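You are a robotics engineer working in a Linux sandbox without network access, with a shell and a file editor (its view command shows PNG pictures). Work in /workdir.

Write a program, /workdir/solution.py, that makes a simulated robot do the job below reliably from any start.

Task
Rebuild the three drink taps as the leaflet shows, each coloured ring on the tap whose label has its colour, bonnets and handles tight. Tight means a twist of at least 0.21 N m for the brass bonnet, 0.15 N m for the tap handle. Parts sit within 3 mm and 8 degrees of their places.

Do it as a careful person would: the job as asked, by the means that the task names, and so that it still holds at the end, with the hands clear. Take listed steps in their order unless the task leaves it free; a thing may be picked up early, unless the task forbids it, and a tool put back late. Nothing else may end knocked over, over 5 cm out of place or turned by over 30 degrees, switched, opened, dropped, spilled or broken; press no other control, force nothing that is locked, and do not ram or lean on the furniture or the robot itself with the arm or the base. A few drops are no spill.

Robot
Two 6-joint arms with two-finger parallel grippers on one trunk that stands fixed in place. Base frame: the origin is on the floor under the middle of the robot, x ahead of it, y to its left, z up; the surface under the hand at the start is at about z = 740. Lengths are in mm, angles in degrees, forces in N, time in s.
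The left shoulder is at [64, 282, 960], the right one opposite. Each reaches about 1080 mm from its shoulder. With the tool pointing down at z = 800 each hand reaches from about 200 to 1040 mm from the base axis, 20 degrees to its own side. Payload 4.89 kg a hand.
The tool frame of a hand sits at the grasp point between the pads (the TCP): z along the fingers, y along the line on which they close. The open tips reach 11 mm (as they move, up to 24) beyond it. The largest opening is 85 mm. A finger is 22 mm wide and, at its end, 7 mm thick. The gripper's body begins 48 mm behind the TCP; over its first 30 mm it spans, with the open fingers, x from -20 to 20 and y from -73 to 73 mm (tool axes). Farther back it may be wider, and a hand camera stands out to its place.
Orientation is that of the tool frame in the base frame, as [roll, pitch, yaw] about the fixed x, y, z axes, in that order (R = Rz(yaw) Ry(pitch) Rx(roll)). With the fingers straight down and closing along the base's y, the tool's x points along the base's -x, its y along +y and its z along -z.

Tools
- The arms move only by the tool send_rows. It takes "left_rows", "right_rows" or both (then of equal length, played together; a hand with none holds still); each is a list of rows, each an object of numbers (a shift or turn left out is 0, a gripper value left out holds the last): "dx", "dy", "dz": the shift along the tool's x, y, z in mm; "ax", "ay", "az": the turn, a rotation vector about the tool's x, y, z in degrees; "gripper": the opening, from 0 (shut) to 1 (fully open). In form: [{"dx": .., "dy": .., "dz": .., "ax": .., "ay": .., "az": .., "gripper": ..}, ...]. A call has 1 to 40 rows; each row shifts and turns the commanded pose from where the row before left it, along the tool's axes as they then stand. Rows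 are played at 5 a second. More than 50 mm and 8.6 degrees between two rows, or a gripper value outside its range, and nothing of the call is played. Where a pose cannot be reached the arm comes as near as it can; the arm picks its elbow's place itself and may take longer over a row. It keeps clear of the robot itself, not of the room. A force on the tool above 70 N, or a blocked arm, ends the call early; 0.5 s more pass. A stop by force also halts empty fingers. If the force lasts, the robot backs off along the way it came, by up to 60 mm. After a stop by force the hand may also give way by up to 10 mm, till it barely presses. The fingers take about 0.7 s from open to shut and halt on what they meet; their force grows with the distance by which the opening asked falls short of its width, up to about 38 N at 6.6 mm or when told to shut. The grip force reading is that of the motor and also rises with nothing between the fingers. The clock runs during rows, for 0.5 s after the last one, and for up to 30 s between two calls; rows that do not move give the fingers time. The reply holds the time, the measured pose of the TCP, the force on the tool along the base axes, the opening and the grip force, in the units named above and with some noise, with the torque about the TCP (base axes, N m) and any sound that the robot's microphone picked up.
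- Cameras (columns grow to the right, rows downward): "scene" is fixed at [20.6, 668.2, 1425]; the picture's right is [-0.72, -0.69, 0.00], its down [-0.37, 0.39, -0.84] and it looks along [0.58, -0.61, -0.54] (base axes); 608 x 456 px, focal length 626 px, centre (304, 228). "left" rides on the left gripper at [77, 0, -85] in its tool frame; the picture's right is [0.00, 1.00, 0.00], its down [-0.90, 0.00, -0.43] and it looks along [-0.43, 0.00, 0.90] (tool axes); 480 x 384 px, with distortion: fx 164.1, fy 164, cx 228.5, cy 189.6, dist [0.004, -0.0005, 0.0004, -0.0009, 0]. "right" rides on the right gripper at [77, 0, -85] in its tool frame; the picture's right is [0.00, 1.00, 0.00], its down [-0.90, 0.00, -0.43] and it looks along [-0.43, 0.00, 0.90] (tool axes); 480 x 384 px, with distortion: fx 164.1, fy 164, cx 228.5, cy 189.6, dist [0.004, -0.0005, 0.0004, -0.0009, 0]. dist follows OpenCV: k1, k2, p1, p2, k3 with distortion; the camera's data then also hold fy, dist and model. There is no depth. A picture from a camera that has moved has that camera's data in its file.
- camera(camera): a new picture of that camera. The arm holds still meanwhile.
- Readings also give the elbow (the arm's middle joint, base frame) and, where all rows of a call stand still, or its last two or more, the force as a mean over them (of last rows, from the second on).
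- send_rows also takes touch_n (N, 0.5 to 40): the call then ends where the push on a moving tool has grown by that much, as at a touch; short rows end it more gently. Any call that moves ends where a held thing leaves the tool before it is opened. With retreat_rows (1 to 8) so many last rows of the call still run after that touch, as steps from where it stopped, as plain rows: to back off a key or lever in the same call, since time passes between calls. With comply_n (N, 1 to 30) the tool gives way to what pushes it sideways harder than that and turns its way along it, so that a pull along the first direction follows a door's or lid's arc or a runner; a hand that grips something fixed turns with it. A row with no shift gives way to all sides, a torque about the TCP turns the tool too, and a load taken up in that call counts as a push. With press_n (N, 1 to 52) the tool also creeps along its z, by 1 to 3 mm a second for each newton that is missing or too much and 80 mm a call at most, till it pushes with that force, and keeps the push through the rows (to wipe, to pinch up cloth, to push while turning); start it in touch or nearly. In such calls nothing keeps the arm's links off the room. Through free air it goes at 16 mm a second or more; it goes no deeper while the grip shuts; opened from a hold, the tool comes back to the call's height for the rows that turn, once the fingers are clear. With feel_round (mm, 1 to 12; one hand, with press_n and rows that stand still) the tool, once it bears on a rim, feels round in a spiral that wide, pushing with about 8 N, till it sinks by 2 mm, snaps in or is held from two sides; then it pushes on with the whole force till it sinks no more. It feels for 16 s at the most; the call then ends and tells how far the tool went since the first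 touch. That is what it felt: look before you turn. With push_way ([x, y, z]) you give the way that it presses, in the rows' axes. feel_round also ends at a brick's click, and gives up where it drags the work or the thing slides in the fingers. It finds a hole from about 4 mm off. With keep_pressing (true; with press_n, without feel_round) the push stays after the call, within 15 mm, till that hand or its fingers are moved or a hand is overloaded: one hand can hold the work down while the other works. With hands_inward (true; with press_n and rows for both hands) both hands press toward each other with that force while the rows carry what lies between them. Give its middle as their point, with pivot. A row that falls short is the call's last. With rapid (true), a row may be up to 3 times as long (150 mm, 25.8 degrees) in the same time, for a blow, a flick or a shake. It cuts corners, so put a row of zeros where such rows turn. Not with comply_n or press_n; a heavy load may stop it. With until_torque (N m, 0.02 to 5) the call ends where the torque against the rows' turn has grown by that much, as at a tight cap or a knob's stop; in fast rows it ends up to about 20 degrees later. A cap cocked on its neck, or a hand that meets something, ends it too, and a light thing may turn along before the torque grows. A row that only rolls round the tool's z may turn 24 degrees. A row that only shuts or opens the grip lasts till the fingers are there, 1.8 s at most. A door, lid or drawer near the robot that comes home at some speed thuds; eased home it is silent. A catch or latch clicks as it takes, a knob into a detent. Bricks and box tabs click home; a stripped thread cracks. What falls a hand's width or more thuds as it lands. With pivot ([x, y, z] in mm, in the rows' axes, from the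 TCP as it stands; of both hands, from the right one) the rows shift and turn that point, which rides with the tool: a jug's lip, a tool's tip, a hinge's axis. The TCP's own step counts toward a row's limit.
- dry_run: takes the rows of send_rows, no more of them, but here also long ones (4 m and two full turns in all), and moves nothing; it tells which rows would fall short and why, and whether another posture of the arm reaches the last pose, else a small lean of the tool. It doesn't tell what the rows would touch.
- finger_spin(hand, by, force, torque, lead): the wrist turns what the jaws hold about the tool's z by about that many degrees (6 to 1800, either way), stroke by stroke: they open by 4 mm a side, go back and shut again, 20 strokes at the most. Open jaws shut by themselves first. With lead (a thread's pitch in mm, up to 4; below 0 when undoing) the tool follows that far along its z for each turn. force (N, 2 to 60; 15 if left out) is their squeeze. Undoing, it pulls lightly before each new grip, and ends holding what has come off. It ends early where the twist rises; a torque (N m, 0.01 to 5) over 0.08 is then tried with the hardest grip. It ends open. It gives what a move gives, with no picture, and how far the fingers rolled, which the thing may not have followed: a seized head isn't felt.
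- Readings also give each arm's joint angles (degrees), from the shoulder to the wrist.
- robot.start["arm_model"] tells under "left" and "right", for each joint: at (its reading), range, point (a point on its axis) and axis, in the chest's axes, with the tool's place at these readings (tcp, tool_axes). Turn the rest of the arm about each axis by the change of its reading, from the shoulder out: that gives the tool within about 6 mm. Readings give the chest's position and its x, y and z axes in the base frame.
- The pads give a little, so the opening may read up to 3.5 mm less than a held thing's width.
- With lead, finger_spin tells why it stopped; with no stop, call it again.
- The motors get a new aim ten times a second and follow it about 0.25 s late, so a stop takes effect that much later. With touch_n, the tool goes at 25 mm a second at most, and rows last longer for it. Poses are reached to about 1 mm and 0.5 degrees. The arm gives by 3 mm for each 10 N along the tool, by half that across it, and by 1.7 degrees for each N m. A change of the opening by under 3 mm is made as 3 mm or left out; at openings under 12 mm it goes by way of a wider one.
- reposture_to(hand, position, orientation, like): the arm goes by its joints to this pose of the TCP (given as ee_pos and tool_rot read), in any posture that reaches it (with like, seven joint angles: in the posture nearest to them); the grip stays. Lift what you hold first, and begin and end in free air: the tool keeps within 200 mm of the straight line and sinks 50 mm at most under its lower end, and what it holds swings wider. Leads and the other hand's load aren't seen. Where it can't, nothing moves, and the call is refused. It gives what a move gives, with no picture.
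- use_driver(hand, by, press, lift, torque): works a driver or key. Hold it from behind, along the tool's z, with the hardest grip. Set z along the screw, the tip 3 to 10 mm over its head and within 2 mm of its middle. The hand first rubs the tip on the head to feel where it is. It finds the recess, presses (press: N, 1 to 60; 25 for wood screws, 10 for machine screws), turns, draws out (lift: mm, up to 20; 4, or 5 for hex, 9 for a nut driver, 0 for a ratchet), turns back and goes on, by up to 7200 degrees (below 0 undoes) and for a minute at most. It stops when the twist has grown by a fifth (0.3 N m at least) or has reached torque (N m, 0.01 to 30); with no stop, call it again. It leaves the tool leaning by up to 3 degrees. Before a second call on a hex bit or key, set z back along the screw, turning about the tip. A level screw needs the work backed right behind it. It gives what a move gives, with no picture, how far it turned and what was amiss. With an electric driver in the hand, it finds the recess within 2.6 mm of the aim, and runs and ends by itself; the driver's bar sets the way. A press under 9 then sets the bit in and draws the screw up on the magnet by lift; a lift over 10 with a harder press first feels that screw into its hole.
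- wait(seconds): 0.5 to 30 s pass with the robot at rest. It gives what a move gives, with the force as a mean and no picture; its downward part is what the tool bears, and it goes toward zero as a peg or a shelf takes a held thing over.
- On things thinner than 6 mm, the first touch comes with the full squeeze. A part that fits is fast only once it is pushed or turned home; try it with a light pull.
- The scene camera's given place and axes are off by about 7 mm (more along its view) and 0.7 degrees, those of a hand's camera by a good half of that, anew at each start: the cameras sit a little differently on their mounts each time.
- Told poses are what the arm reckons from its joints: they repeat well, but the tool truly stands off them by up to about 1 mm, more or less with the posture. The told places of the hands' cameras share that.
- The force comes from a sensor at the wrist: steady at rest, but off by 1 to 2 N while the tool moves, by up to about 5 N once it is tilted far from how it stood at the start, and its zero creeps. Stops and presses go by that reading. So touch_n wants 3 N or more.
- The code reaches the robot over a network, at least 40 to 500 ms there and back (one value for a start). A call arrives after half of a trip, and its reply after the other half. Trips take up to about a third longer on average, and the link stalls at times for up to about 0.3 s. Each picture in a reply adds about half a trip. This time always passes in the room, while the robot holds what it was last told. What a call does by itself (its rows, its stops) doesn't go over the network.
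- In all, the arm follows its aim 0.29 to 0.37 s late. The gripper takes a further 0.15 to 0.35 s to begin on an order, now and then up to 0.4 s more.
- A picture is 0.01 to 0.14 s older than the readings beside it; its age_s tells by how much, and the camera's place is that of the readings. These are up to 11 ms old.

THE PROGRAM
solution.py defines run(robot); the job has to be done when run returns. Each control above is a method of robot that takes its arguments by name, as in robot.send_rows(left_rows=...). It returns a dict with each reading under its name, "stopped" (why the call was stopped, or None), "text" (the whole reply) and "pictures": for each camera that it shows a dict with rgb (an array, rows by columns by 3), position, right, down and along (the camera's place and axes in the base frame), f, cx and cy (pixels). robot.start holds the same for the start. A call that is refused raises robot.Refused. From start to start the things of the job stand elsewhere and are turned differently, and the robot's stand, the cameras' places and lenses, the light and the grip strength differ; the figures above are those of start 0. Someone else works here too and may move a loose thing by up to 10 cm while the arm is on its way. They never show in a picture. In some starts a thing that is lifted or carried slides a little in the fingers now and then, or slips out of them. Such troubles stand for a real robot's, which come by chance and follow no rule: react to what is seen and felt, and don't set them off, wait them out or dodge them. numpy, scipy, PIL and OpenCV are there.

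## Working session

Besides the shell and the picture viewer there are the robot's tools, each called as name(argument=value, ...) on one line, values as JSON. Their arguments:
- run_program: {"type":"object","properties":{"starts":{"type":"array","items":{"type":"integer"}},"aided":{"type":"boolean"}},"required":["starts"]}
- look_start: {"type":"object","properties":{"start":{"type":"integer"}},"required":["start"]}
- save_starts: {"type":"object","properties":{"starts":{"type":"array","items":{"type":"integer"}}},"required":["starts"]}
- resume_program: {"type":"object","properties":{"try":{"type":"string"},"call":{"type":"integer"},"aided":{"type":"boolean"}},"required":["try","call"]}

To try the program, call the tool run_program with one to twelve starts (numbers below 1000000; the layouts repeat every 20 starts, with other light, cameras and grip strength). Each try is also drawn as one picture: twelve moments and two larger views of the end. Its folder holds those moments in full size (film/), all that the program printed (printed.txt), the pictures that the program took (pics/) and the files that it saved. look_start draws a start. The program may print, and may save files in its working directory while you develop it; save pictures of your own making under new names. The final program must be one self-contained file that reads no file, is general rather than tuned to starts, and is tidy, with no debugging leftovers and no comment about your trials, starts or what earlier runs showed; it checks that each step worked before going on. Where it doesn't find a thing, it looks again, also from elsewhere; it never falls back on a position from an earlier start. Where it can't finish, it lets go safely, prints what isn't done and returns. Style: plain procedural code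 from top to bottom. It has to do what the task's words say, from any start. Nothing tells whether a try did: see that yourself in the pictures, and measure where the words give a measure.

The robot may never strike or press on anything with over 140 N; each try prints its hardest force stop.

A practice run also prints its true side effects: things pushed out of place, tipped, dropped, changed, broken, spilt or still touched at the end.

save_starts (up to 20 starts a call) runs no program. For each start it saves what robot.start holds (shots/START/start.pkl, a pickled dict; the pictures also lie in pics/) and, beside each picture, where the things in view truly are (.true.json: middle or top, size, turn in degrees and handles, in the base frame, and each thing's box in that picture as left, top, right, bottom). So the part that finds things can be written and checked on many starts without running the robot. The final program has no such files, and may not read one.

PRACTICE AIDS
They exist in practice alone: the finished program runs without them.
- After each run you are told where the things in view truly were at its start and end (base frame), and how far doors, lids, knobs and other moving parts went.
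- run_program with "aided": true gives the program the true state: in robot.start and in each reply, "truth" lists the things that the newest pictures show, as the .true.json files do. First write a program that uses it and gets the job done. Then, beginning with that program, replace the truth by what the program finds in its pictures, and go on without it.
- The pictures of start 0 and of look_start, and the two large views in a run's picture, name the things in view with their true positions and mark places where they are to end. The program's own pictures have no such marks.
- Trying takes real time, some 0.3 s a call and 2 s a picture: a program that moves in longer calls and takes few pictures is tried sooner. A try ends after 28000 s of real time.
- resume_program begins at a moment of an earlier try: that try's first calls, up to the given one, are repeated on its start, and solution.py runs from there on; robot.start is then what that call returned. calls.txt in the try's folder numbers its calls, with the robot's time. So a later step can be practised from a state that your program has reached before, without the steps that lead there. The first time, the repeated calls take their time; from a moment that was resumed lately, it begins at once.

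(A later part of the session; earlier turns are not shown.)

```bash
cd /workdir && ls && wc -l src/*.py && cat build.sh && cat src/a_motion.py src/b_camera.py
```

```text
__pycache__
build.sh
dev
pics
runs
shots
solution.py
src
start0
v
  148 src/a_motion.py
   98 src/b_camera.py
  214 src/c_find.py
  133 src/d_look.py
  169 src/e_pick.py
  172 src/f_fit.py
  934 total
# build.sh dev [extra.py] | final
cd /workdir
if [ "$1" = final ]; then cat src/[a-z]_*.py | grep -v '#D$' > solution.py
else cat src/[a-z]_*.py dev/logwrap.py $2 > solution.py; fi
python -m py_compile solution.py && wc -l solution.py
import itertools

import cv2
import numpy as np
from scipy.optimize import least_squares
from scipy.spatial.transform import Rotation as Rot

TABLE = 740.0
CAMERA_AT = np.array([76.87, 0.0, -85.0])
CAMERA_AXES = np.array([[0, -0.9028, -0.43], [1, 0, 0], [0, -0.43, 0.9028]])
WRIST_LIMIT = 170.0
PARK = {'left': (420, 520, 1100), 'right': (300, -690, 1100)}

AREA = ((680.0, 50.0), (440.0, 620.0))
MAP_STEP = 5.0
COLOURS = ('blue', 'red', 'yellow')
TAP_X = (-90.0, 0.0, 90.0)
NECK_Z, NECK_RADII = 852.0, (11.05, 6.8)
LABEL_Y, LABEL_Z, LABEL_HALF = -47.1, 752.2, (36.9, 11.9)
RACK_Z, RACK_HALF = 762.0, (55.0, 85.0)
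LEAFLET_HALF, LEAFLET_LEAN = 210.0, 0.6
BLOCKS = (('head', (-146, -62, 730), (146, 101, 753)), ('head', (-146, 38, 730), (146, 101, 847)),
          ('head', (-106, -52, 730), (106, 40, 815)), ('head', (-107, -17, 730), (107, 40, 895)),
          ('rack', (-56, -86, 730), (56, 86, 763)), ('rack', (24, -66, 730), (36, 66, 810)),
          ('rack', (-46, -76, 730), (-14, 76, 858)), ('leaflet', (0, -225, 730), (200, 225, 1010)))
SHAPES = {'bush': (8.0, 10.5), 'ring': (14.0, 12.0), 'bonnet': (21.0, 15.4)}
HOLE_RADIUS = 4.5
TONE_WEIGHT = np.array([2.0, 1.2, 1.0])
HUES = {'red': (0.98, -0.03, -0.2), 'blue': (-0.62, -0.74, -0.26), 'yellow': (-0.2, 0.95, 0.25), 'white': (-0.58, -0.68, 0.45)}
SIGHT = 620.0
PARTS_LEFT_LIMIT = 500.0
REACH = 860.0
VIEWS = {'left': ((520, 320, 0), (760, 320, 0), (780, 60, 0), (690, -140, -25), (490, -250, -20), (520, 30, 0)),
         'right': ((520, -330, 0), (760, -330, 0), (800, -100, 15))}
VIEW_Z = 1030.0
RACK_Y = (-60.0, 0.0, 60.0)
RACK_X = {'lever': 30.0, 'handle': -30.0}
# For each kind: its width in the jaws, the opening for it, and the TCP's height when taking it, when carrying it,
# over the tap and when it has gone down as far as it goes without turning.
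HOLD = {'lever': dict(width=7.9, opening=30, take=812, carry=975, hover=925, seat=895),
        'bush': dict(width=20.8, opening=40, take=765, carry=945, hover=924, seat=877.5),
        'bonnet': dict(width=30.4, opening=47, take=766, carry=945, hover=924, seat=876.4),
        'ring': dict(width=24.0, opening=42, take=766, carry=945, hover=925, seat=890.4),
        'handle': dict(width=28.3, opening=48, take=848, carry=1070, hover=985, seat=967)}
# For each thread: the TCP's height for turning it, the twist that is safely tight and the twist aimed for (N m).
THREAD = {'bonnet': dict(hold=871, enough=0.27, firm=0.38), 'handle': dict(hold=962, enough=0.3, firm=0.5)}

io = {}
arms = {}
world = {}


def turn_z(angle):
    return Rot.from_euler('z', angle, degrees=True)


def wrap(angle):
    return (angle + 180.0) % 360.0 - 180.0


def tool_rotation(yaw, lean=None):
    lean = Rot.identity() if lean is None else lean
    return turn_z(yaw) * lean * Rot.from_euler('y', 180, degrees=True)


def heading(hand, p):
    """Azimuth of the arm's plane when the tool hangs straight down at p."""
    d = np.asarray(p[:2]) - arms[hand]['base']
    return np.degrees(np.arctan2(d[1], d[0]) + np.arcsin(np.clip(arms[hand]['aside'] / np.hypot(*d), -1, 1)))


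def measured(hand):
    reply = io['reply']
    return np.array(reply[hand + '_ee_pos'], float), Rot.from_euler('xyz', reply[hand + '_tool_rot'], degrees=True)


def set_belief(hand, p, rotation):
    """Notes the commanded pose, with its yaw counted as the wrist joint stands."""
    joints = io['reply'][hand + '_joint angles']
    near = (joints[6] - joints[0]) * (1 if hand == 'left' else -1)
    flat = rotation * Rot.from_euler('y', 180, degrees=True)
    x, y, z, w = flat.as_quat()
    yaw = near + wrap(np.degrees(2 * np.arctan2(z, w)) - near)
    arms[hand].update(p=np.array(p, float), yaw=yaw, lean=turn_z(-yaw) * flat)


def begin(robot):
    io.update(robot=robot, reply=robot.start)
    for hand in ('left', 'right'):
        model = robot.start['arm_model'][hand]
        base = np.array(model['point'][0][:2])
        aside = -np.dot(np.array(model['tcp'][:2]) - base, model['axis'][1][:2])
        arms[hand] = dict(base=base, aside=aside, mount=np.zeros(6), offsets=[])
        set_belief(hand, *measured(hand))


def send(hand, rows, **options):
    for i in range(0, len(rows), 40):
        io['reply'] = io['robot'].send_rows(**{hand + '_rows': rows[i:i + 40]}, **options)
        if io['reply']['stopped']:
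            break
    return io['reply']


def reading(hand, name):
    return io['reply'][hand + '_' + name]


def move(hand, p, yaw=None, lean=None, opening=None, step=45.0, settle=False, **options):
    """Straight move of the TCP; returns why it was stopped, or None."""
    arm = arms[hand]
    p = np.array(p, float)
    lean = Rot.identity() if lean is None else lean
    yaw = arm['yaw'] if yaw is None else yaw
    middle = heading(hand, p)
    if abs(yaw - middle) > WRIST_LIMIT + 3:
        yaw = middle + np.clip(wrap(yaw - middle), -WRIST_LIMIT, WRIST_LIMIT)
    tip = (arm['lean'].inv() * lean).as_rotvec()
    angle = abs(yaw - arm['yaw']) + np.degrees(np.linalg.norm(tip))
    count = max(1, int(np.ceil(np.linalg.norm(p - arm['p']) / step)), int(np.ceil(angle / (8 if options else 18))))
    if angle / count > 8:
        options['rapid'] = True
    rows, before = [], tool_rotation(arm['yaw'], arm['lean'])
    for k in range(1, count + 1):
        now = tool_rotation(arm['yaw'] + (yaw - arm['yaw']) * k / count, arm['lean'] * Rot.from_rotvec(tip * k / count))
        values = np.r_[before.inv().apply((p - arm['p']) / count), (before.inv() * now).as_rotvec(degrees=True)]
        rows.append(dict(zip(('dx', 'dy', 'dz', 'ax', 'ay', 'az'), map(float, values))))
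        before = now
    if opening is not None:
        rows[0]['gripper'] = opening / 85.0
    stopped = send(hand, rows + [{}] * (3 if settle else 0), **options)['stopped']
    q, rotation = measured(hand)
    aim = tool_rotation(yaw, lean)
    if stopped and 'line' in stopped:
        along = (p - arm['p']) / np.linalg.norm(p - arm['p'])
        set_belief(hand, arm['p'] + along * np.dot(q - arm['p'], along), aim)
    elif stopped or np.linalg.norm(q - p) > 12:
        set_belief(hand, q, rotation)
    elif settle:
        set_belief(hand, p + 0.6 * (q - p), aim * Rot.from_rotvec(0.6 * (aim.inv() * rotation).as_rotvec()))
    else:
        set_belief(hand, p, aim)
    return stopped


def grip(hand, opening):
    send(hand, [{'gripper': opening / 85.0}])
    return reading(hand, 'width')


def picture(hand):
    """A picture of the hand's camera, its place given in the frame of the TCP readings.

    'tone' holds each pixel's redness, yellowness and lightness against the table's wood;
    'clear' marks the pixels that the fingers do not cover."""
    arm = arms[hand]
    shot = io['robot'].camera(camera=hand)['pictures'][hand]
    axes = np.array([shot['right'], shot['down'], shot['along']]).T
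    tcp = shot['position'] - axes @ CAMERA_AXES.T @ CAMERA_AT
    arm['offsets'].append(tcp - measured(hand)[0])
    offset = np.median(arm['offsets'], axis=0)
    smooth = cv2.GaussianBlur(shot['rgb'].astype(np.float32), (0, 0), 0.6)
    red, green, blue = np.moveaxis(smooth + 6, 2, 0)
    wooden = (green > 0.5 * red) & (green < 0.82 * red) & (blue < 0.75 * green) & (red > 70)
    if wooden.sum() > 8000 or 'wood' not in arm:
        arm['wood'] = np.median(smooth[wooden], axis=0)
    red, green, blue = np.moveaxis(np.log((smooth + 6) / (arm['wood'] + 6)), 2, 0)
    clear = np.zeros(red.shape, np.float32)
    clear[4:int(shot['cy']) + 14, 4:-4] = 1
    return dict(shot, hand=hand, axes=axes, position=shot['position'] - offset, tcp=tcp - offset, tool=axes @ CAMERA_AXES.T,
                smooth=smooth, light=arm['wood'][0], clear=clear,
                tone=np.dstack([red - green, (red + green) / 2 - blue, (red + green) / 2]).astype(np.float32))


def camera_pose(shot, mount=None):
    mount = arms[shot['hand']]['mount'] if mount is None else mount
    return shot['position'] + shot['axes'] @ mount[3:], shot['axes'] @ Rot.from_rotvec(mount[:3], degrees=True).as_matrix()


def project(shot, points, mount=None):
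    centre, axes = camera_pose(shot, mount)
    d = (np.asarray(points, float) - centre) @ axes
    depth = np.maximum(d[..., 2], 1.0)
    x, y = np.clip(d[..., 0] / depth, -3, 3), np.clip(d[..., 1] / depth, -3, 3)
    k1, k2, p1, p2, k3 = shot['dist']
    r = x * x + y * y
    s = 1 + r * (k1 + r * (k2 + r * k3))
    return np.stack([shot['cx'] + shot['f'] * (x * s + 2 * p1 * x * y + p2 * (r + 2 * x * x)),
                     shot['cy'] + shot['fy'] * (y * s + p1 * (r + 2 * y * y) + 2 * p2 * x * y)], -1)


def sample(image, uv):
    flat = np.asarray(uv, np.float32).reshape(len(uv), -1, 2)
    values = cv2.remap(image, flat[..., 0], flat[..., 1], cv2.INTER_LINEAR)
    return values.reshape(np.shape(uv)[:-1] + image.shape[2:])


def place(pose, points):
    """Points given in the frame (x, y, yaw) of a thing on the table, in the base frame."""
    c, s = np.cos(np.radians(pose[2])), np.sin(np.radians(pose[2]))
    return np.asarray(points, float) @ np.array([[c, s, 0], [-s, c, 0], [0, 0, 1]]) + [pose[0], pose[1], 0]


def local(pose, points):
    return place((0, 0, -pose[2]), np.asarray(points, float) - [pose[0], pose[1], 0])


def grid(centre, half, step, z):
    x, y = (c + np.arange(-h, h + step / 2, step) for c, h in zip(centre, np.broadcast_to(half, 2)))
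    return np.stack(np.broadcast_arrays(x[None, :], y[:, None], z), -1)


def circle(centre, radius, count=24):
    """Points of a level circle, each with its direction along the line."""
    a = np.arange(count) * 2 * np.pi / count
    out = np.c_[np.cos(a), np.sin(a), 0 * a]
    return np.stack([np.asarray(centre, float) + radius * out, np.c_[-out[:, 1], out[:, 0], 0 * a]], 1)


def rectangle(centre, half, spacing=7.0):
    points = []
    for along, side in itertools.product((0, 1), (-1, 1)):
        for s in np.arange(-half[along] + 4, half[along] - 3.9, spacing):
            points.append([np.array(centre, float) + np.eye(3)[along] * s + np.eye(3)[1 - along] * side * half[1 - along],
                           np.eye(3)[along]])
    return np.array(points)


def find_edges(shot, points, ahead, reach, mount=None):
    """Looks across an outline for the nearest strong edge; gives its pixels, the normals and which were found."""
    uv = project(shot, points, mount)
    along = project(shot, ahead, mount) - uv
    along /= np.linalg.norm(along, axis=1)[:, None] + 1e-9
    normal = np.c_[-along[:, 1], along[:, 0]]
    t = np.arange(-reach - 1, reach + 1.01, 0.25)
    line = uv[:, None] + t[None, :, None] * normal[:, None]
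    profile = sum(sample(shot['smooth'], line + k * along[:, None]) for k in (-0.7, 0, 0.7)) / 3
    slope, t = np.linalg.norm(profile[:, 4:] - profile[:, :-4], axis=2), t[2:-2]
    peak = np.zeros(slope.shape, bool)
    peak[:, 2:-2] = (slope[:, 2:-2] >= slope[:, 1:-3]) & (slope[:, 2:-2] >= slope[:, 3:-1])
    best = np.clip((slope * peak * np.exp(-0.5 * (t / (0.9 * reach)) ** 2)).argmax(1), 2, len(t) - 3)
    index = np.arange(len(best))
    before, top, after = (slope[index, best + k] for k in (-2, 0, 2))
    shift = t[best] + 0.5 * np.clip(0.5 * (before - after) / np.minimum(before - 2 * top + after, -1e-6), -1, 1)
    clear = sample(shot['clear'], uv) > 0.99
    return uv + shift[:, None] * normal, normal, clear & peak[index, best] & (top > 0.06 * shot['light']), clear
```

```bash
cd /workdir && cat src/c_find.py src/d_look.py
```

```text
def ramp(value, low, high):
    return np.clip((value - low) / (high - low), 0, 1)


def looks(tone, what):
    """How much a tone looks like a material or colour, from 0 to 1."""
    red, yellow, light = np.moveaxis(tone, -1, 0)
    if what == 'wood':
        return ramp(abs(red + 0.03), 0.2, 0.13) * ramp(abs(yellow + 0.08), 0.4, 0.28) * ramp(light, -0.9, -0.7)
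    if what == 'red':
        return ramp(red, 0.08, 0.22)
    if what == 'blue':
        return ramp(red, -0.36, -0.44) * ramp(yellow, -0.75, -0.9)
    if what == 'yellow':
        return ramp(yellow, 0.12, 0.3) * ramp(red, 0.03, -0.02)
    grey = ramp(red, -0.15, -0.22) * ramp(yellow, -0.35, -0.5)
    return grey * (ramp(light, -0.15, -0.3) if what == 'dark' else ramp(light, -0.25, -0.05))


def layers(shots, z, *materials):
    """For each picture, a map of the table at height z: where the materials show, and where it sees at all."""
    spots = grid(*AREA, MAP_STEP, z)
    found, seen = [], []
    for shot in shots:
        uv = project(shot, spots)
        seen.append(sample(shot['clear'], uv))
        found.append(sum(sample(looks(shot['tone'], what), uv) for what in materials) * seen[-1])
    return np.array(found), np.array(seen)


def usual(shots, z, *materials):
    found, seen = layers(shots, z, *materials)
    return found.sum(0) / np.maximum(seen.sum(0), 1)


def best_pose(patches, yaws):
    """The pose at which rectangles (map, centres, half size) of a thing's own frame cover the most of their maps."""
    size = max(np.hypot(*(np.abs(centres).max(0) + half)) for _, centres, half in patches)
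    around = grid((0, 0), np.ceil(size / MAP_STEP) * MAP_STEP, MAP_STEP, 0)
    best = (-np.inf, None)
    for yaw in yaws:
        spots, score = local((0, 0, yaw), around)[..., :2], 0
        for layer, centres, half in patches:
            kernel = sum(ramp(abs(spots - centre) - half, MAP_STEP / 2, -MAP_STEP / 2).prod(-1) for centre in centres)
            score = score + cv2.filter2D(layer.astype(np.float32), -1, kernel / kernel.sum(), borderType=cv2.BORDER_CONSTANT)
        if score.max() > best[0]:
            row, column = np.unravel_index(score.argmax(), score.shape)
            best = (score.max(), np.r_[grid(*AREA, MAP_STEP, 0)[row, column, :2], yaw])
    return best


def rough_head(shots):
    labels, wood = usual(shots, LABEL_Z, *COLOURS), layers(shots, TABLE, 'wood')[0].max(0)
    steel = usual(shots, LABEL_Z, 'dark', 'pale')
    score, pose = best_pose([(2 * labels, [(x, LABEL_Y) for x in TAP_X], LABEL_HALF),
                             (0.4 * wood, [(0, LABEL_Y - 30)], (140, 10)), (0.4 * steel, [(0, 0)], (140, 30))], range(0, 360, 3))
    return pose if score > 1.0 else None


def rough_rack(shots):
    dark, wood = usual(shots, RACK_Z, 'dark'), layers(shots, TABLE, 'wood')[0].max(0)
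    x, y = RACK_HALF
    score, pose = best_pose([(2 * dark, [(0, 0)], RACK_HALF), (0.5 * wood, [(-x - 20, 0), (x + 20, 0)], (12, y)),
                             (0.5 * wood, [(0, -y - 20), (0, y + 20)], (x, 12))], range(0, 180, 4))
    return pose if score > 2.2 else None


def rough_leaflet(shots):
    """Middle of the leaflet's lower edge; its x axis points to the back."""
    wood = layers(shots, TABLE, 'wood')[0].max(0)
    paper = usual(shots, TABLE, 'pale') * (1 - wood)
    score, pose = best_pose([(paper, [(15, 0)], (15, LEAFLET_HALF)), (wood, [(-15, 0)], (15, LEAFLET_HALF)),
                             (0.5 * wood, [(15, -LEAFLET_HALF - 30), (15, LEAFLET_HALF + 30)], (15, 30))], range(-30, 31, 2))
    return pose if score > 1.5 else None


def fit_outline(shots, pose, outline, reaches, calibrate=()):
    """Lays an outline on the pictures' edges. Gives its pose, the share of it that fits and the camera's mount,
    of which the entries named in calibrate are fitted along."""
    mount, calibrate = arms[shots[0]['hand']]['mount'].copy(), list(calibrate)
    values = np.r_[pose, mount[calibrate]]
    for reach in reaches:
        points, ahead = place(values, outline[:, 0]), place(values, outline[:, 0] + 0.1 * outline[:, 1])
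        edges = [find_edges(shot, points, ahead, reach, mount) for shot in shots]
        if sum(found.sum() for _, _, found, _ in edges) < 8:
            return np.array(pose, float), 0.0, mount
        start = values

        def misses(v):
            mount[calibrate] = v[3:]
            spots = place(v, outline[:, 0])
            return np.concatenate([((project(shot, spots, mount) - uv) * normal).sum(1)[found]
                                   for shot, (uv, normal, found, _) in zip(shots, edges)] + [0.01 * (v - start)])

        values = least_squares(misses, start, loss='cauchy', f_scale=0.15 * reach, xtol=1e-5).x
    close = (abs(misses(values)[:-len(values)]) < 0.6).sum()
    return values[:3], close / max(sum(clear.sum() for _, _, _, clear in edges), 1), mount


def head_outline(necks):
    lines = [rectangle((x, LABEL_Y, LABEL_Z), LABEL_HALF) for x in TAP_X]
    return np.concatenate(lines + [circle((x, 0, NECK_Z), r) for x in TAP_X for r in NECK_RADII if necks])


def clearance(points):
    """Distance of each point from the head, the rack and the leaflet; below zero inside them."""
    points = np.asarray(points, float)
    room = np.full(points.shape[:-1], np.inf)
    for name, low, high in BLOCKS:
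        if name in world:
            spots = local(world[name], points)
            if name == 'leaflet':
                spots[..., 0] = 0.8 * (spots[..., 0] - LEAFLET_LEAN * (spots[..., 2] - TABLE))
            beyond = np.maximum(np.array(low) - spots, spots - np.array(high))
            room = np.minimum(room, np.linalg.norm(np.maximum(beyond, 0), axis=-1) + np.minimum(beyond.max(-1), 0))
    return room


def in_sight(shot, point, margin):
    centre = camera_pose(shot)[0]
    rim = project(shot, circle(point, 16, 8)[:, 0])
    return sample(shot['clear'], rim).min() > 0.99 and clearance(np.linspace(point, centre, 60)).min() > margin


def colour_of(tone):
    return max(HUES, key=lambda name: np.dot(tone * TONE_WEIGHT, HUES[name]))


def part_match(shot, near, shape, span):
    """Best place within span for a round top with a hole: its score, its middle and the top's tone."""
    height, radius = SHAPES[shape]
    spots = grid(near[:2], span, span / 9, near[2] + height).reshape(-1, 1, 3)
    hole, inner, outer, beyond = (sample(shot['tone'], project(shot, spots + circle((0, 0, 0), r, 16)[:, 0]))
                                  for r in (2, 7, radius - 2.2, radius + 2.5))
    top = (inner + outer).mean(1) / 2
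    rim = np.minimum(np.linalg.norm((outer - beyond) * TONE_WEIGHT, axis=2), 0.6).mean(1)
    mottle = np.linalg.norm((np.concatenate([inner, outer], 1) - top[:, None]) * TONE_WEIGHT, axis=2).mean(1)
    score = rim + 0.5 * np.minimum(top[:, 2] - hole[..., 2].mean(1), 0.8) - mottle
    best = score.argmax()
    return score[best], spots[best, 0], top[best]


def locate(shot, near, shape, span):
    middle = part_match(shot, near, shape, span)[1]
    return part_match(shot, (*middle[:2], near[2]), shape, span / 8)


def find_parts(shot):
    """The bushes, bonnets and rings that stand on the table in a picture."""
    eye = camera_pose(shot)[0]
    spots = grid(*AREA, 2.5, TABLE + 9)
    uv = project(shot, spots)
    tone = sample(shot['tone'], uv)
    ground = (cv2.medianBlur(np.clip(tone * 80 + 128, 0, 255).astype(np.uint8), 31) - 128.0) / 80
    odd = cv2.GaussianBlur(np.linalg.norm((tone - ground) * TONE_WEIGHT, axis=2), (0, 0), 2.5)
    peaks = (odd == cv2.dilate(odd, np.ones((11, 11)))) & (odd > 0.25) & (looks(ground, 'wood') > 0.2)
    peaks &= (sample(shot['clear'], uv) > 0.99) & (np.linalg.norm(spots - eye, axis=2) < SIGHT)
    parts = []
    for spot, below in zip(spots[peaks], ground[peaks]):
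        if clearance(spot) < 3:
            continue
        fits = []
        for shape in SHAPES:
            score, middle, top = locate(shot, (*spot[:2], TABLE), shape, 18)
            colour = colour_of(top - below)
            if colour in {'bush': ('white',), 'bonnet': ('yellow', 'white'), 'ring': COLOURS}[shape] and in_sight(shot, middle, 0):
                fits.append(dict(shape=shape, kind=colour + ' ring' if shape == 'ring' else shape, at=middle[:2], score=score,
                                 range=np.linalg.norm(middle - eye)))
        best = max(fits, key=lambda fit: fit['score'], default=None)
        if best and best['score'] > 0.4:
            parts.append(best)
    parts.sort(key=lambda part: -part['score'])
    return [part for i, part in enumerate(parts) if all(np.hypot(*(part['at'] - other['at'])) > 20 for other in parts[:i])]


def exact_middle(shot, shape, near, foot=TABLE):
    height, radius = SHAPES[shape]
    outline = np.concatenate([circle((0, 0, foot + height), r) for r in (HOLE_RADIUS, radius)])
    pose, share, _ = fit_outline([shot], (*near, 0), outline, (1.5, 1.2))
    return pose[:2], share


def rack_outline(shot, pose):
    """The rack's outline against the table: of each side the lower edge where the camera sees that side."""
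    outline = rectangle((0, 0, RACK_Z), RACK_HALF, 5.0)
    eye = local(pose, camera_pose(shot)[0])
    outward = outline[:, 1, [1, 0]] * np.sign(outline[:, 0, :2])
    outline[((eye[:2] - outline[:, 0, :2]) * outward).sum(1) > 0, 0, 2] = TABLE
    return outline


def unmasked(shot):
    """The picture for a look between the fingers."""
    return dict(shot, clear=np.ones_like(shot['clear']))


def note_parts(shot):
    """Brings the list of loose parts up to date with a picture."""
    seen = [part for part in find_parts(shot) if part['at'][1] < PARTS_LEFT_LIMIT]
    eye = camera_pose(shot)[0]
    for old in world['parts']:
        spot = np.r_[old['at'], TABLE + 14]
        same = [part for part in seen if np.hypot(*(part['at'] - old['at'])) < 15]
        if same:
            votes = dict(old['votes'])
            votes[same[0]['kind']] = votes.get(same[0]['kind'], 0) + same[0]['score']
            same[0].update(old if old['range'] < same[0]['range'] - 100 else {}, votes=votes, kind=max(votes, key=votes.get))
        elif np.linalg.norm(spot - eye) > min(old['range'] + 50, 450) or not in_sight(shot, spot, 12):
            seen.append(old)
    for part in seen:
        part.setdefault('votes', {part['kind']: part['score']})
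    world['parts'] = seen


def tap_at(index):
    return place(world['head'], (TAP_X[index], 0, 0))[:2]


def wrist_yaw(hand, xy, *yaws):
    """Of equally good yaws the one that the wrist reaches with the least turning."""
    middle = heading(hand, xy)
    return min((middle + wrap(yaw - middle) for yaw in yaws),
               key=lambda yaw: (abs(yaw - middle) > WRIST_LIMIT, abs(yaw - arms[hand]['yaw'])))


def travel(hand, xy, z, yaw, height=0.0, opening=None):
    """Up to a safe height, across, and down to z. False if the held thing was lost on the way."""
    here = arms[hand]['p']
    height = max(height, world['safe'])
    legs = [((*here[:2], height), None, None)] if here[2] < height - 2 else []
    legs += [((*xy, max(height, z)), yaw, opening)] + ([((*xy, z), None, None)] if z < height else [])
    for i, (p, leg_yaw, leg_opening) in enumerate(legs):
        stopped = move(hand, p, leg_yaw, opening=leg_opening, settle=i == len(legs) - 1)
        if stopped: log('travel stopped', stopped, measured(hand)[0])  #D
        if stopped and 'left the' in stopped:
            return False
        if stopped:
            raise RuntimeError('the %s arm was stopped on its way (%s)' % (hand, stopped))
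    return True


def park(hand):
    travel(hand, PARK[hand][:2], PARK[hand][2], -70 if hand == 'right' else 0, VIEW_Z)


def look(hand, xy, z, yaw):
    """A picture with the TCP as near to xy as the arm reaches."""
    out = np.array(xy, float) - arms[hand]['base']
    xy = arms[hand]['base'] + out * min(1, REACH / np.hypot(*out))
    z = max(z, world['safe']) if clearance(np.r_[xy, z - 24]) < 60 else z
    travel(hand, xy, z, wrist_yaw(hand, xy, yaw), min(z, VIEW_Z))
    return picture(hand)


def survey():
    """Finds the head, the rack, the leaflet and the loose parts, and calibrates the left camera on the head."""
    park('right')
    shots = []
    for shift in (0, -60, 40):
        shots += [look('left', (x + shift, y + shift / 2), VIEW_Z, yaw + shift / 2) for x, y, yaw in VIEWS['left']]
        found = dict(head=rough_head(shots), rack=rough_rack(shots), leaflet=rough_leaflet(shots))
        world.update({name: pose for name, pose in found.items() if pose is not None})
        log('rough', found)  #D
        if 'head' in world and 'rack' in world and calibrate():
            break
    else:
        raise RuntimeError('the tap head and the rack were not both found')
    for shot in shots:
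        note_parts(shot)
    world['table'] = layers(shots, TABLE, 'wood')[0].max(0)
    darkness = [sum(sample(shot['tone'], project(shot, place(world['rack'], [(x, y, 835) for y in RACK_Y])))[:, 2].mean()
                    for shot in shots if in_sight(shot, np.r_[world['rack'][:2], 870], 0)) for x in RACK_X.values()]
    world['rack'][2] += 180 if darkness[0] < darkness[1] else 0
    log('parts', darkness, world['rack'], [(p['kind'], p['at'].round()) for p in world['parts']])  #D


def calibrate():
    """Fits the head's pose and the camera's mount to views from all sides, and reads the labels' colours."""
    arm, head = arms['left'], world['head']
    middle = heading('left', head)
    yaws = sorted(middle + wrap(head[2] + 90 * k - middle) for k in range(4))
    high = [look('left', tap_at(1), 960, yaw) for yaw in yaws]
    low = []
    for index, k in ((2, 3), (0, 3), (0, 2), (2, 1), (1, 0), (0, 1)):
        travel('left', tap_at(index), 925, yaws[k], opening=85)
        low.append(picture('left'))
    arm['mount'] = np.zeros(6)
    head, share, arm['mount'] = fit_outline(high, head, head_outline(False), (8, 6, 5, 4, 3), range(3, 6))
    head, share, arm['mount'] = fit_outline(high + low, head, head_outline(True), (3, 3, 2, 1.5, 1.5), range(6))
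    log('calibrated', head, share, arm['mount'])  #D
    if share < 0.55:
        arm['mount'] = np.zeros(6)
        return False
    world['head'] = head
    cover = {}
    for (index, x), colour, shot in itertools.product(enumerate(TAP_X), COLOURS, high):
        uv = project(shot, place(head, grid((x, LABEL_Y), LABEL_HALF, 2, LABEL_Z)))
        cover[index, colour] = cover.get((index, colour), 0) + (looks(sample(shot['tone'], uv), colour) * sample(shot['clear'], uv)).mean()
    world['labels'] = max(itertools.permutations(COLOURS), key=lambda order: sum(cover[pair] for pair in enumerate(order)))
    log(world['labels'])  #D
    return True


def head_in_place(shot, index, slack):
    """Checks the head against a picture taken over a tap and follows a shift larger than slack."""
    pose, share, _ = fit_outline([shot], world['head'], head_outline(False), (4, 2, 1.5))
    shift = np.hypot(*(place(pose, (TAP_X[index], 0, 0))[:2] - tap_at(index)))
    log('head', index, round(share, 2), place(pose, (TAP_X[index], 0, 0))[:2] - tap_at(index))  #D
    if share > 0.45 and shift > slack:
        world['head'] = pose
    return share > 0.45


def find_head_again(height):
    for spread in (0, 90):
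        head = world['head']
        shots = [look('left', head[:2] + spread * turn_z(yaw).apply((1, 0, 0))[:2], max(height, 1000), yaw)
                 for yaw in head[2] + np.array([30, 90, 150])]
        pose = rough_head(shots)
        if pose is not None:
            pose, share, _ = fit_outline(shots, pose, head_outline(False), (5, 4, 3, 2, 1.5))
            log('head again', pose, share)  #D
            if share > 0.45:
                world['head'] = pose
                return
    raise RuntimeError('the tap head was not found again')


def find_rack():
    """Measures the rack from right above it."""
    for yaw in world['rack'][2] + np.array([180, 180, 120, 240, 90]):
        before = world['rack']
        shot = look('left', before[:2] + CAMERA_AT[0] * turn_z(yaw).apply((1, 0, 0))[:2], 960, yaw)
        pose, share, _ = fit_outline([shot], before, rack_outline(shot, before), (4, 3, 2, 1.5))
        if share < 0.55:
            pose = rough_rack([shot])
            if pose is None:
                continue
            pose[2] = before[2] + wrap(2 * (pose[2] - before[2])) / 2
            pose, share, _ = fit_outline([shot], pose, rack_outline(shot, pose), (5, 3, 2, 1.5))
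        log('rack', pose, round(share, 2))  #D
        world['rack'] = pose
        if share > 0.5 and np.hypot(*(pose - before)[:2]) < 25:
            return
    raise RuntimeError('the rack was not found again')
```

```bash
cd /workdir && cat src/e_pick.py src/f_fit.py dev/logwrap.py
```

```text
def shape_of(kind):
    return kind.split()[-1]


def holding(hand, kind):
    return abs(reading(hand, 'width') - HOLD[shape_of(kind)]['width']) < 1.8


def hand_points(opening):
    """Points on the gripper and its camera, in the frame of a level hand with z up."""
    half = opening / 2
    levels = ((-22, 11, half + 8), (0, 11, half + 11), (20, 13, half + 24), (48, 20, half + 42), (78, 20, half + 42), (78, 33, 22))
    points = [(i * x, j * y, z) for z, x, y in levels for i in (-1, 0, 1) for j in (-1, 1)]
    return np.array(points + [(-x, y, z) for x in (57, 85, 112) for y in (-22, 22) for z in (74, 110)], float)


def grasp_yaw(hand, xy, hold, others):
    """The yaw at which the hand has the most room round a part."""
    middle = heading(hand, xy)

    def merit(yaw):
        points = place((*xy, yaw), hand_points(hold['opening'])) + [0, 0, hold['take']]
        low = points[points[:, 2] < TABLE + 30, :2]
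        gaps = [np.linalg.norm(low - other['at'], axis=1).min() - 16 for other in others]
        return min(clearance(points).min(), 15, *gaps) - 0.01 * abs(yaw - arms[hand]['yaw'])

    return max(middle + np.arange(-160, 161, 5), key=merit)


def forget(part):
    world['parts'] = [other for other in world['parts'] if other is not part]


def take_part(hand, part):
    """Takes a loose part off the table. False if it is not there, or not in the jaws afterwards."""
    shape = shape_of(part['kind'])
    hold = HOLD[shape]
    forget(part)
    yaw = grasp_yaw(hand, part['at'], hold, world['parts'])
    travel(hand, part['at'], 802, yaw, opening=hold['opening'])
    shot = unmasked(picture(hand))
    score, middle, top = locate(shot, (*part['at'], TABLE), shape, 9)
    xy, share = exact_middle(shot, shape, middle[:2])
    colour = max(COLOURS, key=lambda name: np.dot(top[:2] * TONE_WEIGHT[:2], HUES[name][:2]))
    log('take', hand, part['kind'], part['at'], xy - part['at'], round(yaw), round(score, 2), round(share, 2), colour)  #D
    if score < 0.35 or share < 0.35 or (shape == 'ring' and colour not in part['kind']):
        return False
    move(hand, (*xy, 786), settle=True)
    if move(hand, (*xy, hold['take']), step=5, touch_n=6):
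        log('take touched', measured(hand)[0])  #D
        if measured(hand)[0][2] > hold['take'] + 3:
            return False
    grip(hand, 0)
    world['taken'] = measured(hand)[0][2]
    log('gripped', reading(hand, 'width'), measured(hand)[0] - [*xy, 0])  #D
    if not holding(hand, shape):
        grip(hand, hold['opening'])
        return False
    picture(hand)  #D
    return True


def look_around(hand, xy):
    for yaw in arms[hand]['yaw'] + np.array([0, 150]):
        note_parts(look(hand, xy, 980, yaw))


def search(kind):
    """Looks over the whole table until a part of this kind shows."""
    for hand, turn in (('left', 0), ('right', 0), ('left', 130), ('left', -130)):
        park('right' if hand == 'left' else 'left')
        for x, y, yaw in VIEWS[hand]:
            note_parts(look(hand, (x - abs(turn), y), VIEW_Z, yaw + turn))
            if any(part['kind'] == kind for part in world['parts']):
                return park('right')
    raise RuntimeError('no %s was found' % kind)


def calibrate_right(part):
    """Sets the right camera's mount from views of one part from opposite sides."""
    shape, arm = shape_of(part['kind']), arms['right']
    shots = [unmasked(look('right', part['at'], 910, heading('right', part['at']) + turn)) for turn in (-90, 90)]
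    matches = [locate(shot, (*part['at'], TABLE), shape, 14) for shot in shots]
    if min(score for score, _, _ in matches) < 0.35:
        return
    pixels = [project(shot, middle) for shot, (_, middle, _) in zip(shots, matches)]
    fit = least_squares(lambda v: np.concatenate([project(shot, (*v[:2], matches[0][1][2]), np.r_[0, 0, 0, v[2:], 0]) - uv
                                                  for shot, uv in zip(shots, pixels)]), np.r_[part['at'], 0, 0])
    arm.update(mount=np.r_[0, 0, 0, fit.x[2:], 0], calibrated=True)
    log('right mount', fit.x, part['at'])  #D


def free_spot(near):
    """A clear piece of table that both arms reach."""
    spots = grid(*AREA, MAP_STEP, TABLE + 5)
    good = (cv2.blur(world['table'], (21, 21)) > 0.93) & (clearance(spots) > 75)
    for arm in arms.values():
        good &= np.linalg.norm(spots[..., :2] - arm['base'], axis=2) < REACH - 50
    for part in world['parts']:
        good &= np.linalg.norm(spots[..., :2] - part['at'], axis=2) > 65
    if not good.any():
        raise RuntimeError('there is no free spot on the table')
    return min(spots[good][:, :2], key=lambda spot: np.hypot(*(spot - near)))


def set_down(hand, kind, spot):
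    hold = HOLD[shape_of(kind)]
    if travel(hand, spot, hold['take'] + 25, grasp_yaw(hand, spot, hold, world['parts'])) and holding(hand, kind):
        move(hand, (*spot, hold['take'] - 2), step=4, touch_n=4)
        grip(hand, hold['opening'])
        world['parts'].append(dict(kind=kind, at=spot, range=400, votes={kind: 1}))
        return True
    return False


def hand_over(part):
    """The right hand brings a part within the left hand's reach."""
    park('left')
    if 'calibrated' not in arms['right']:
        calibrate_right(part)
    if not take_part('right', part):
        look_around('right', part['at'])
    elif not set_down('right', part['kind'], free_spot(part['at'])):
        look_around('right', arms['right']['p'][:2])
    park('right')


def fetch_part(kind):
    for _ in range(8):
        if not any(part['kind'] == kind for part in world['parts']):
            search(kind)
        part = min((part for part in world['parts'] if part['kind'] == kind),
                   key=lambda part: np.hypot(*(part['at'] - arms['left']['base'])))
        if np.hypot(*(part['at'] - arms['left']['base'])) > REACH:
            hand_over(part)
        elif take_part('left', part):
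            return
        else:
            look_around('left', part['at'])
    raise RuntimeError('the %s could not be picked up' % kind)


def fetch_from_rack(kind):
    hold = HOLD[kind]
    for _ in range(5):
        if not world[kind]:
            break
        find_rack()
        rack = world['rack']
        xy = place(rack, (RACK_X[kind], world[kind][0], 0))[:2]
        travel('left', xy, hold['take'] + 38, wrist_yaw('left', xy, rack[2] + 180), opening=hold['opening'])
        shot = picture('left')
        pose, share, _ = fit_outline([shot], rack, rack_outline(shot, rack), (3, 2))
        log('rack near', pose - rack, round(share, 2))  #D
        if share < 0.4 or np.hypot(*(place(pose, (RACK_X[kind], world[kind][0], 0))[:2] - xy)) > 3:
            continue
        if move('left', (*xy, hold['take']), step=5, touch_n=6):
            continue
        grip('left', 0)
        log('gripped', kind, reading('left', 'width'), measured('left')[0] - [*xy, 0], reading('left', 'contact_force'))  #D
        if holding('left', kind):
            world[kind].pop(0)
            picture('left')  #D
            move('left', (*xy, hold['take'] + 30), step=8)
            return
        grip('left', hold['opening'])
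    raise RuntimeError('no %s could be taken from the rack' % kind)


def height():
    return measured('left')[0][2]


def pressing(rows, force, **options):
    """Plays rows while the left hand presses down; returns why they were stopped, or None."""
    stopped = send('left', rows, press_n=force, **options)['stopped']
    p, rotation = measured('left')
    set_belief('left', p - [0, 0, 0.3 * max(reading('left', 'contact_force')[2], 0)], rotation)
    return stopped


def over_tap(kind, index):
    """Brings the held part over its tap. Returns where the TCP has to go down, or None if the part was lost."""
    shape = shape_of(kind)
    hold = HOLD[shape]
    for _ in range(3):
        head = world['head']
        yaw = wrist_yaw('left', tap_at(index), *((head[2], head[2] + 180) if shape == 'lever' else (head[2] + 90,)))
        if not travel('left', tap_at(index), hold['hover'], yaw, hold['carry']) or not holding('left', kind):
            return None
        shot = picture('left')
        if head_in_place(shot, index, 2.5 if shape == 'lever' else 0.6):
            break
        find_head_again(hold['carry'])
    offset = np.zeros(2)
    if shape in SHAPES:
        foot = shot['tcp'][2] - (world['taken'] - TABLE)
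        score, middle, _ = part_match(unmasked(shot), (*shot['tcp'][:2], foot), shape, 6)
        xy, share = exact_middle(unmasked(shot), shape, middle[:2], foot)
        across = turn_z(yaw).apply((1, 0, 0))[:2]
        log('in hand', round(score, 2), round(share, 2), turn_z(-yaw).apply([*(xy - shot['tcp'][:2]), 0])[:2])  #D
        if share > 0.3:
            offset = across * np.dot(xy - shot['tcp'][:2], across)
    return tap_at(index) - offset


def lower_home(kind, aim):
    """Lowers the held part into or over its tap, feeling for the way where it meets a rim."""
    hold = HOLD[shape_of(kind)]
    yaw = arms['left']['yaw']
    move('left', (*aim, hold['hover'] - 3), settle=True)
    for radius in (3, 4, 6, 0):
        stopped = move('left', (*aim, hold['seat'] - 5), yaw, step=3, touch_n=4)
        log('lowered', measured('left')[0] - [*aim, hold['seat']], reading('left', 'contact_force'), (stopped or '')[:40])  #D
        if not holding('left', kind):
            return False
        if height() < hold['seat'] + 3.5:
            return True
        if radius:
            before = height()
            stopped = pressing([{}] * 5, 6, feel_round=radius)
            log('felt', radius, measured('left')[0] - [*aim, hold['seat']], reading('left', 'contact_force'), (stopped or '')[:60])  #D
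            if height() < hold['seat'] + 3.5:
                return True
            if height() > before - 2:
                move('left', (*aim, before + 4), yaw, settle=True)
    return False


def twist():
    """The torque with which the part resists being tightened."""
    return reading('left', 'moment')[2]


def regrip(kind, index, z):
    """Lets go, winds the wrist back as far as it goes and takes hold again."""
    xy = tap_at(index)
    grip('left', HOLD[kind]['opening'] - 3)
    move('left', (*xy, z), heading('left', xy) + WRIST_LIMIT - 2, settle=True)
    grip('left', 0)
    return holding('left', kind)


def turn_left_over(index):
    return arms['left']['yaw'] - (heading('left', tap_at(index)) - WRIST_LIMIT + 2)


def nudge(angle):
    """Turns the held part a little; returns the torque with which it then resists."""
    send('left', [{'az': angle}, {}, {}])
    set_belief('left', arms['left']['p'], measured('left')[1])
    return twist()


def tighten(kind, index):
    """Turns on in small steps while the twist grows. True when it is firm, or stays high while the pads slip."""
    thread, twists = THREAD[kind], []
    while turn_left_over(index) > 8:
        twists.append(nudge(4.0))
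        high = sum(value > thread['enough'] for value in twists)
        if high > 10 or (high > 1 and twists[-1] > thread['firm']):
            log('curve', twists)  #D
            return True
        if len(twists) > 3 and max(twists[-4:]) < 0.06:
            break
    log('curve on', twists)  #D
    return False


def screw_down(kind, index):
    """Turns a bonnet or a handle down its thread and tightens it."""
    thread, turned = THREAD[kind], 0.0
    for _ in range(16):
        start, count = arms['left']['yaw'], int(turn_left_over(index) / 22)
        stopped = count > 0 and pressing([{'az': 22.0}] * count, 3, until_torque=0.12)
        log('stroke', count, measured('left')[0] - [*tap_at(index), 0], round(arms['left']['yaw']), twist(), reading('left', 'contact_force'), (stopped or '')[:40])  #D
        tight = stopped and tighten(kind, index)
        turned += start - arms['left']['yaw']
        if tight:
            log('turned', round(turned))  #D
            if kind == 'handle':
                # The lever has twisted in its slot; handle and lever go back as one until it is straight.
                log('back', nudge(-9.0))  #D
            return True
        if turn_left_over(index) < 60 and not regrip(kind, index, min(height(), thread['hold'])):
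            return False
    return False


def let_go(kind):
    grip('left', HOLD[shape_of(kind)]['opening'])
    here = arms['left']['p']
    move('left', (*here[:2], here[2] + 30), step=15)


def mount(kind, index):
    """Fetches one part and fits it to a tap."""
    shape = shape_of(kind)
    for _ in range(4):
        log('==', kind, index)  #D
        if shape in RACK_X:
            fetch_from_rack(kind)
        else:
            fetch_part(kind)
        aim = over_tap(kind, index)
        if aim is None:
            log('LOST', kind, measured('left')[0], reading('left', 'width'))  #D
            look_around('left', arms['left']['p'][:2])
            if shape in RACK_X:
                raise RuntimeError('a %s slipped out of the fingers' % kind)
            continue
        if not lower_home(kind, aim):
            raise RuntimeError('the %s did not go onto its tap' % kind)
        if shape in ('bonnet', 'handle') and not screw_down(kind, index):
            raise RuntimeError('the %s did not get tight' % kind)
        let_go(kind)
        if shape == 'handle':
            world['safe'] = 1010
        travel('left', tap_at(index), world['safe'], wrist_yaw('left', tap_at(index), world['head'][2] + 90))  #D
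        picture('left')  #D
        return
    raise RuntimeError('the %s kept slipping out of the fingers' % kind)


def run(robot):
    begin(robot)
    world.clear()
    world.update(parts=[], safe=935, lever=list(RACK_Y), handle=list(RACK_Y))
    steps = [(shape, index) for shape in ('lever', 'bush', 'bonnet', 'ring', 'handle') for index in range(3)]
    try:
        survey()
        while steps:
            shape, index = steps[0]
            mount(world['labels'][index] + ' ring' if shape == 'ring' else shape, index)
            steps.pop(0)
    except (RuntimeError, robot.Refused) as trouble:
        print('Stopped: %s. Not done: %s.' % (trouble, ', '.join('%s on tap %d' % (shape, index + 1) for shape, index in steps)))
        grip('left', 50)
    park('left')


import pickle
np.set_printoptions(precision=2,suppress=True,linewidth=250)
class Log:
    def __init__(s,robot):
        s.robot=robot; s.start=robot.start; s.Refused=robot.Refused; s.log=[('start',{},s.pack(robot.start))]; s.truth=robot.start.get('truth'); s.n=0; s.out=open('log.txt','w')
    def pack(s,r):
        r=dict(r); r.pop('text',None)
        if r.get('pictures'): r['pictures']={k:dict(v,rgb=cv2.imencode('.png',v['rgb'])[1]) for k,v in r['pictures'].items()}
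        return r
    def __getattr__(s,n):
        f=getattr(s.robot,n)
        def g(**kw):
            r=f(**kw); s.log.append((n,kw,s.pack(r))); s.n+=1
            if r.get('truth'): s.truth=r['truth']
            for k in r:
                if ('sound' in k or 'hear' in k) and r[k]: log('SOUND',k,r[k])
            return r
        return g
    def note(s,*a): s.log.append(('note',a,{}))
    def save(s):
        pickle.dump(s.log,open('log.pkl','wb')); s.out.close()
def log(*a):
    r=io['robot']; t=' '.join(str(x) for x in a).replace('np.float64','').replace('np.float32','').replace('array','')
    r.note(t); r.out.write(f"[{r.n}|{len(r.log)-1}|{io['reply']['time_s']:.0f}s] {t}\n"); r.out.flush()
real_run=run
def run(robot):
    robot=Log(robot)
    try: (main if 'main' in globals() else real_run)(robot)
    finally:
        log('END'); robot.save()
```

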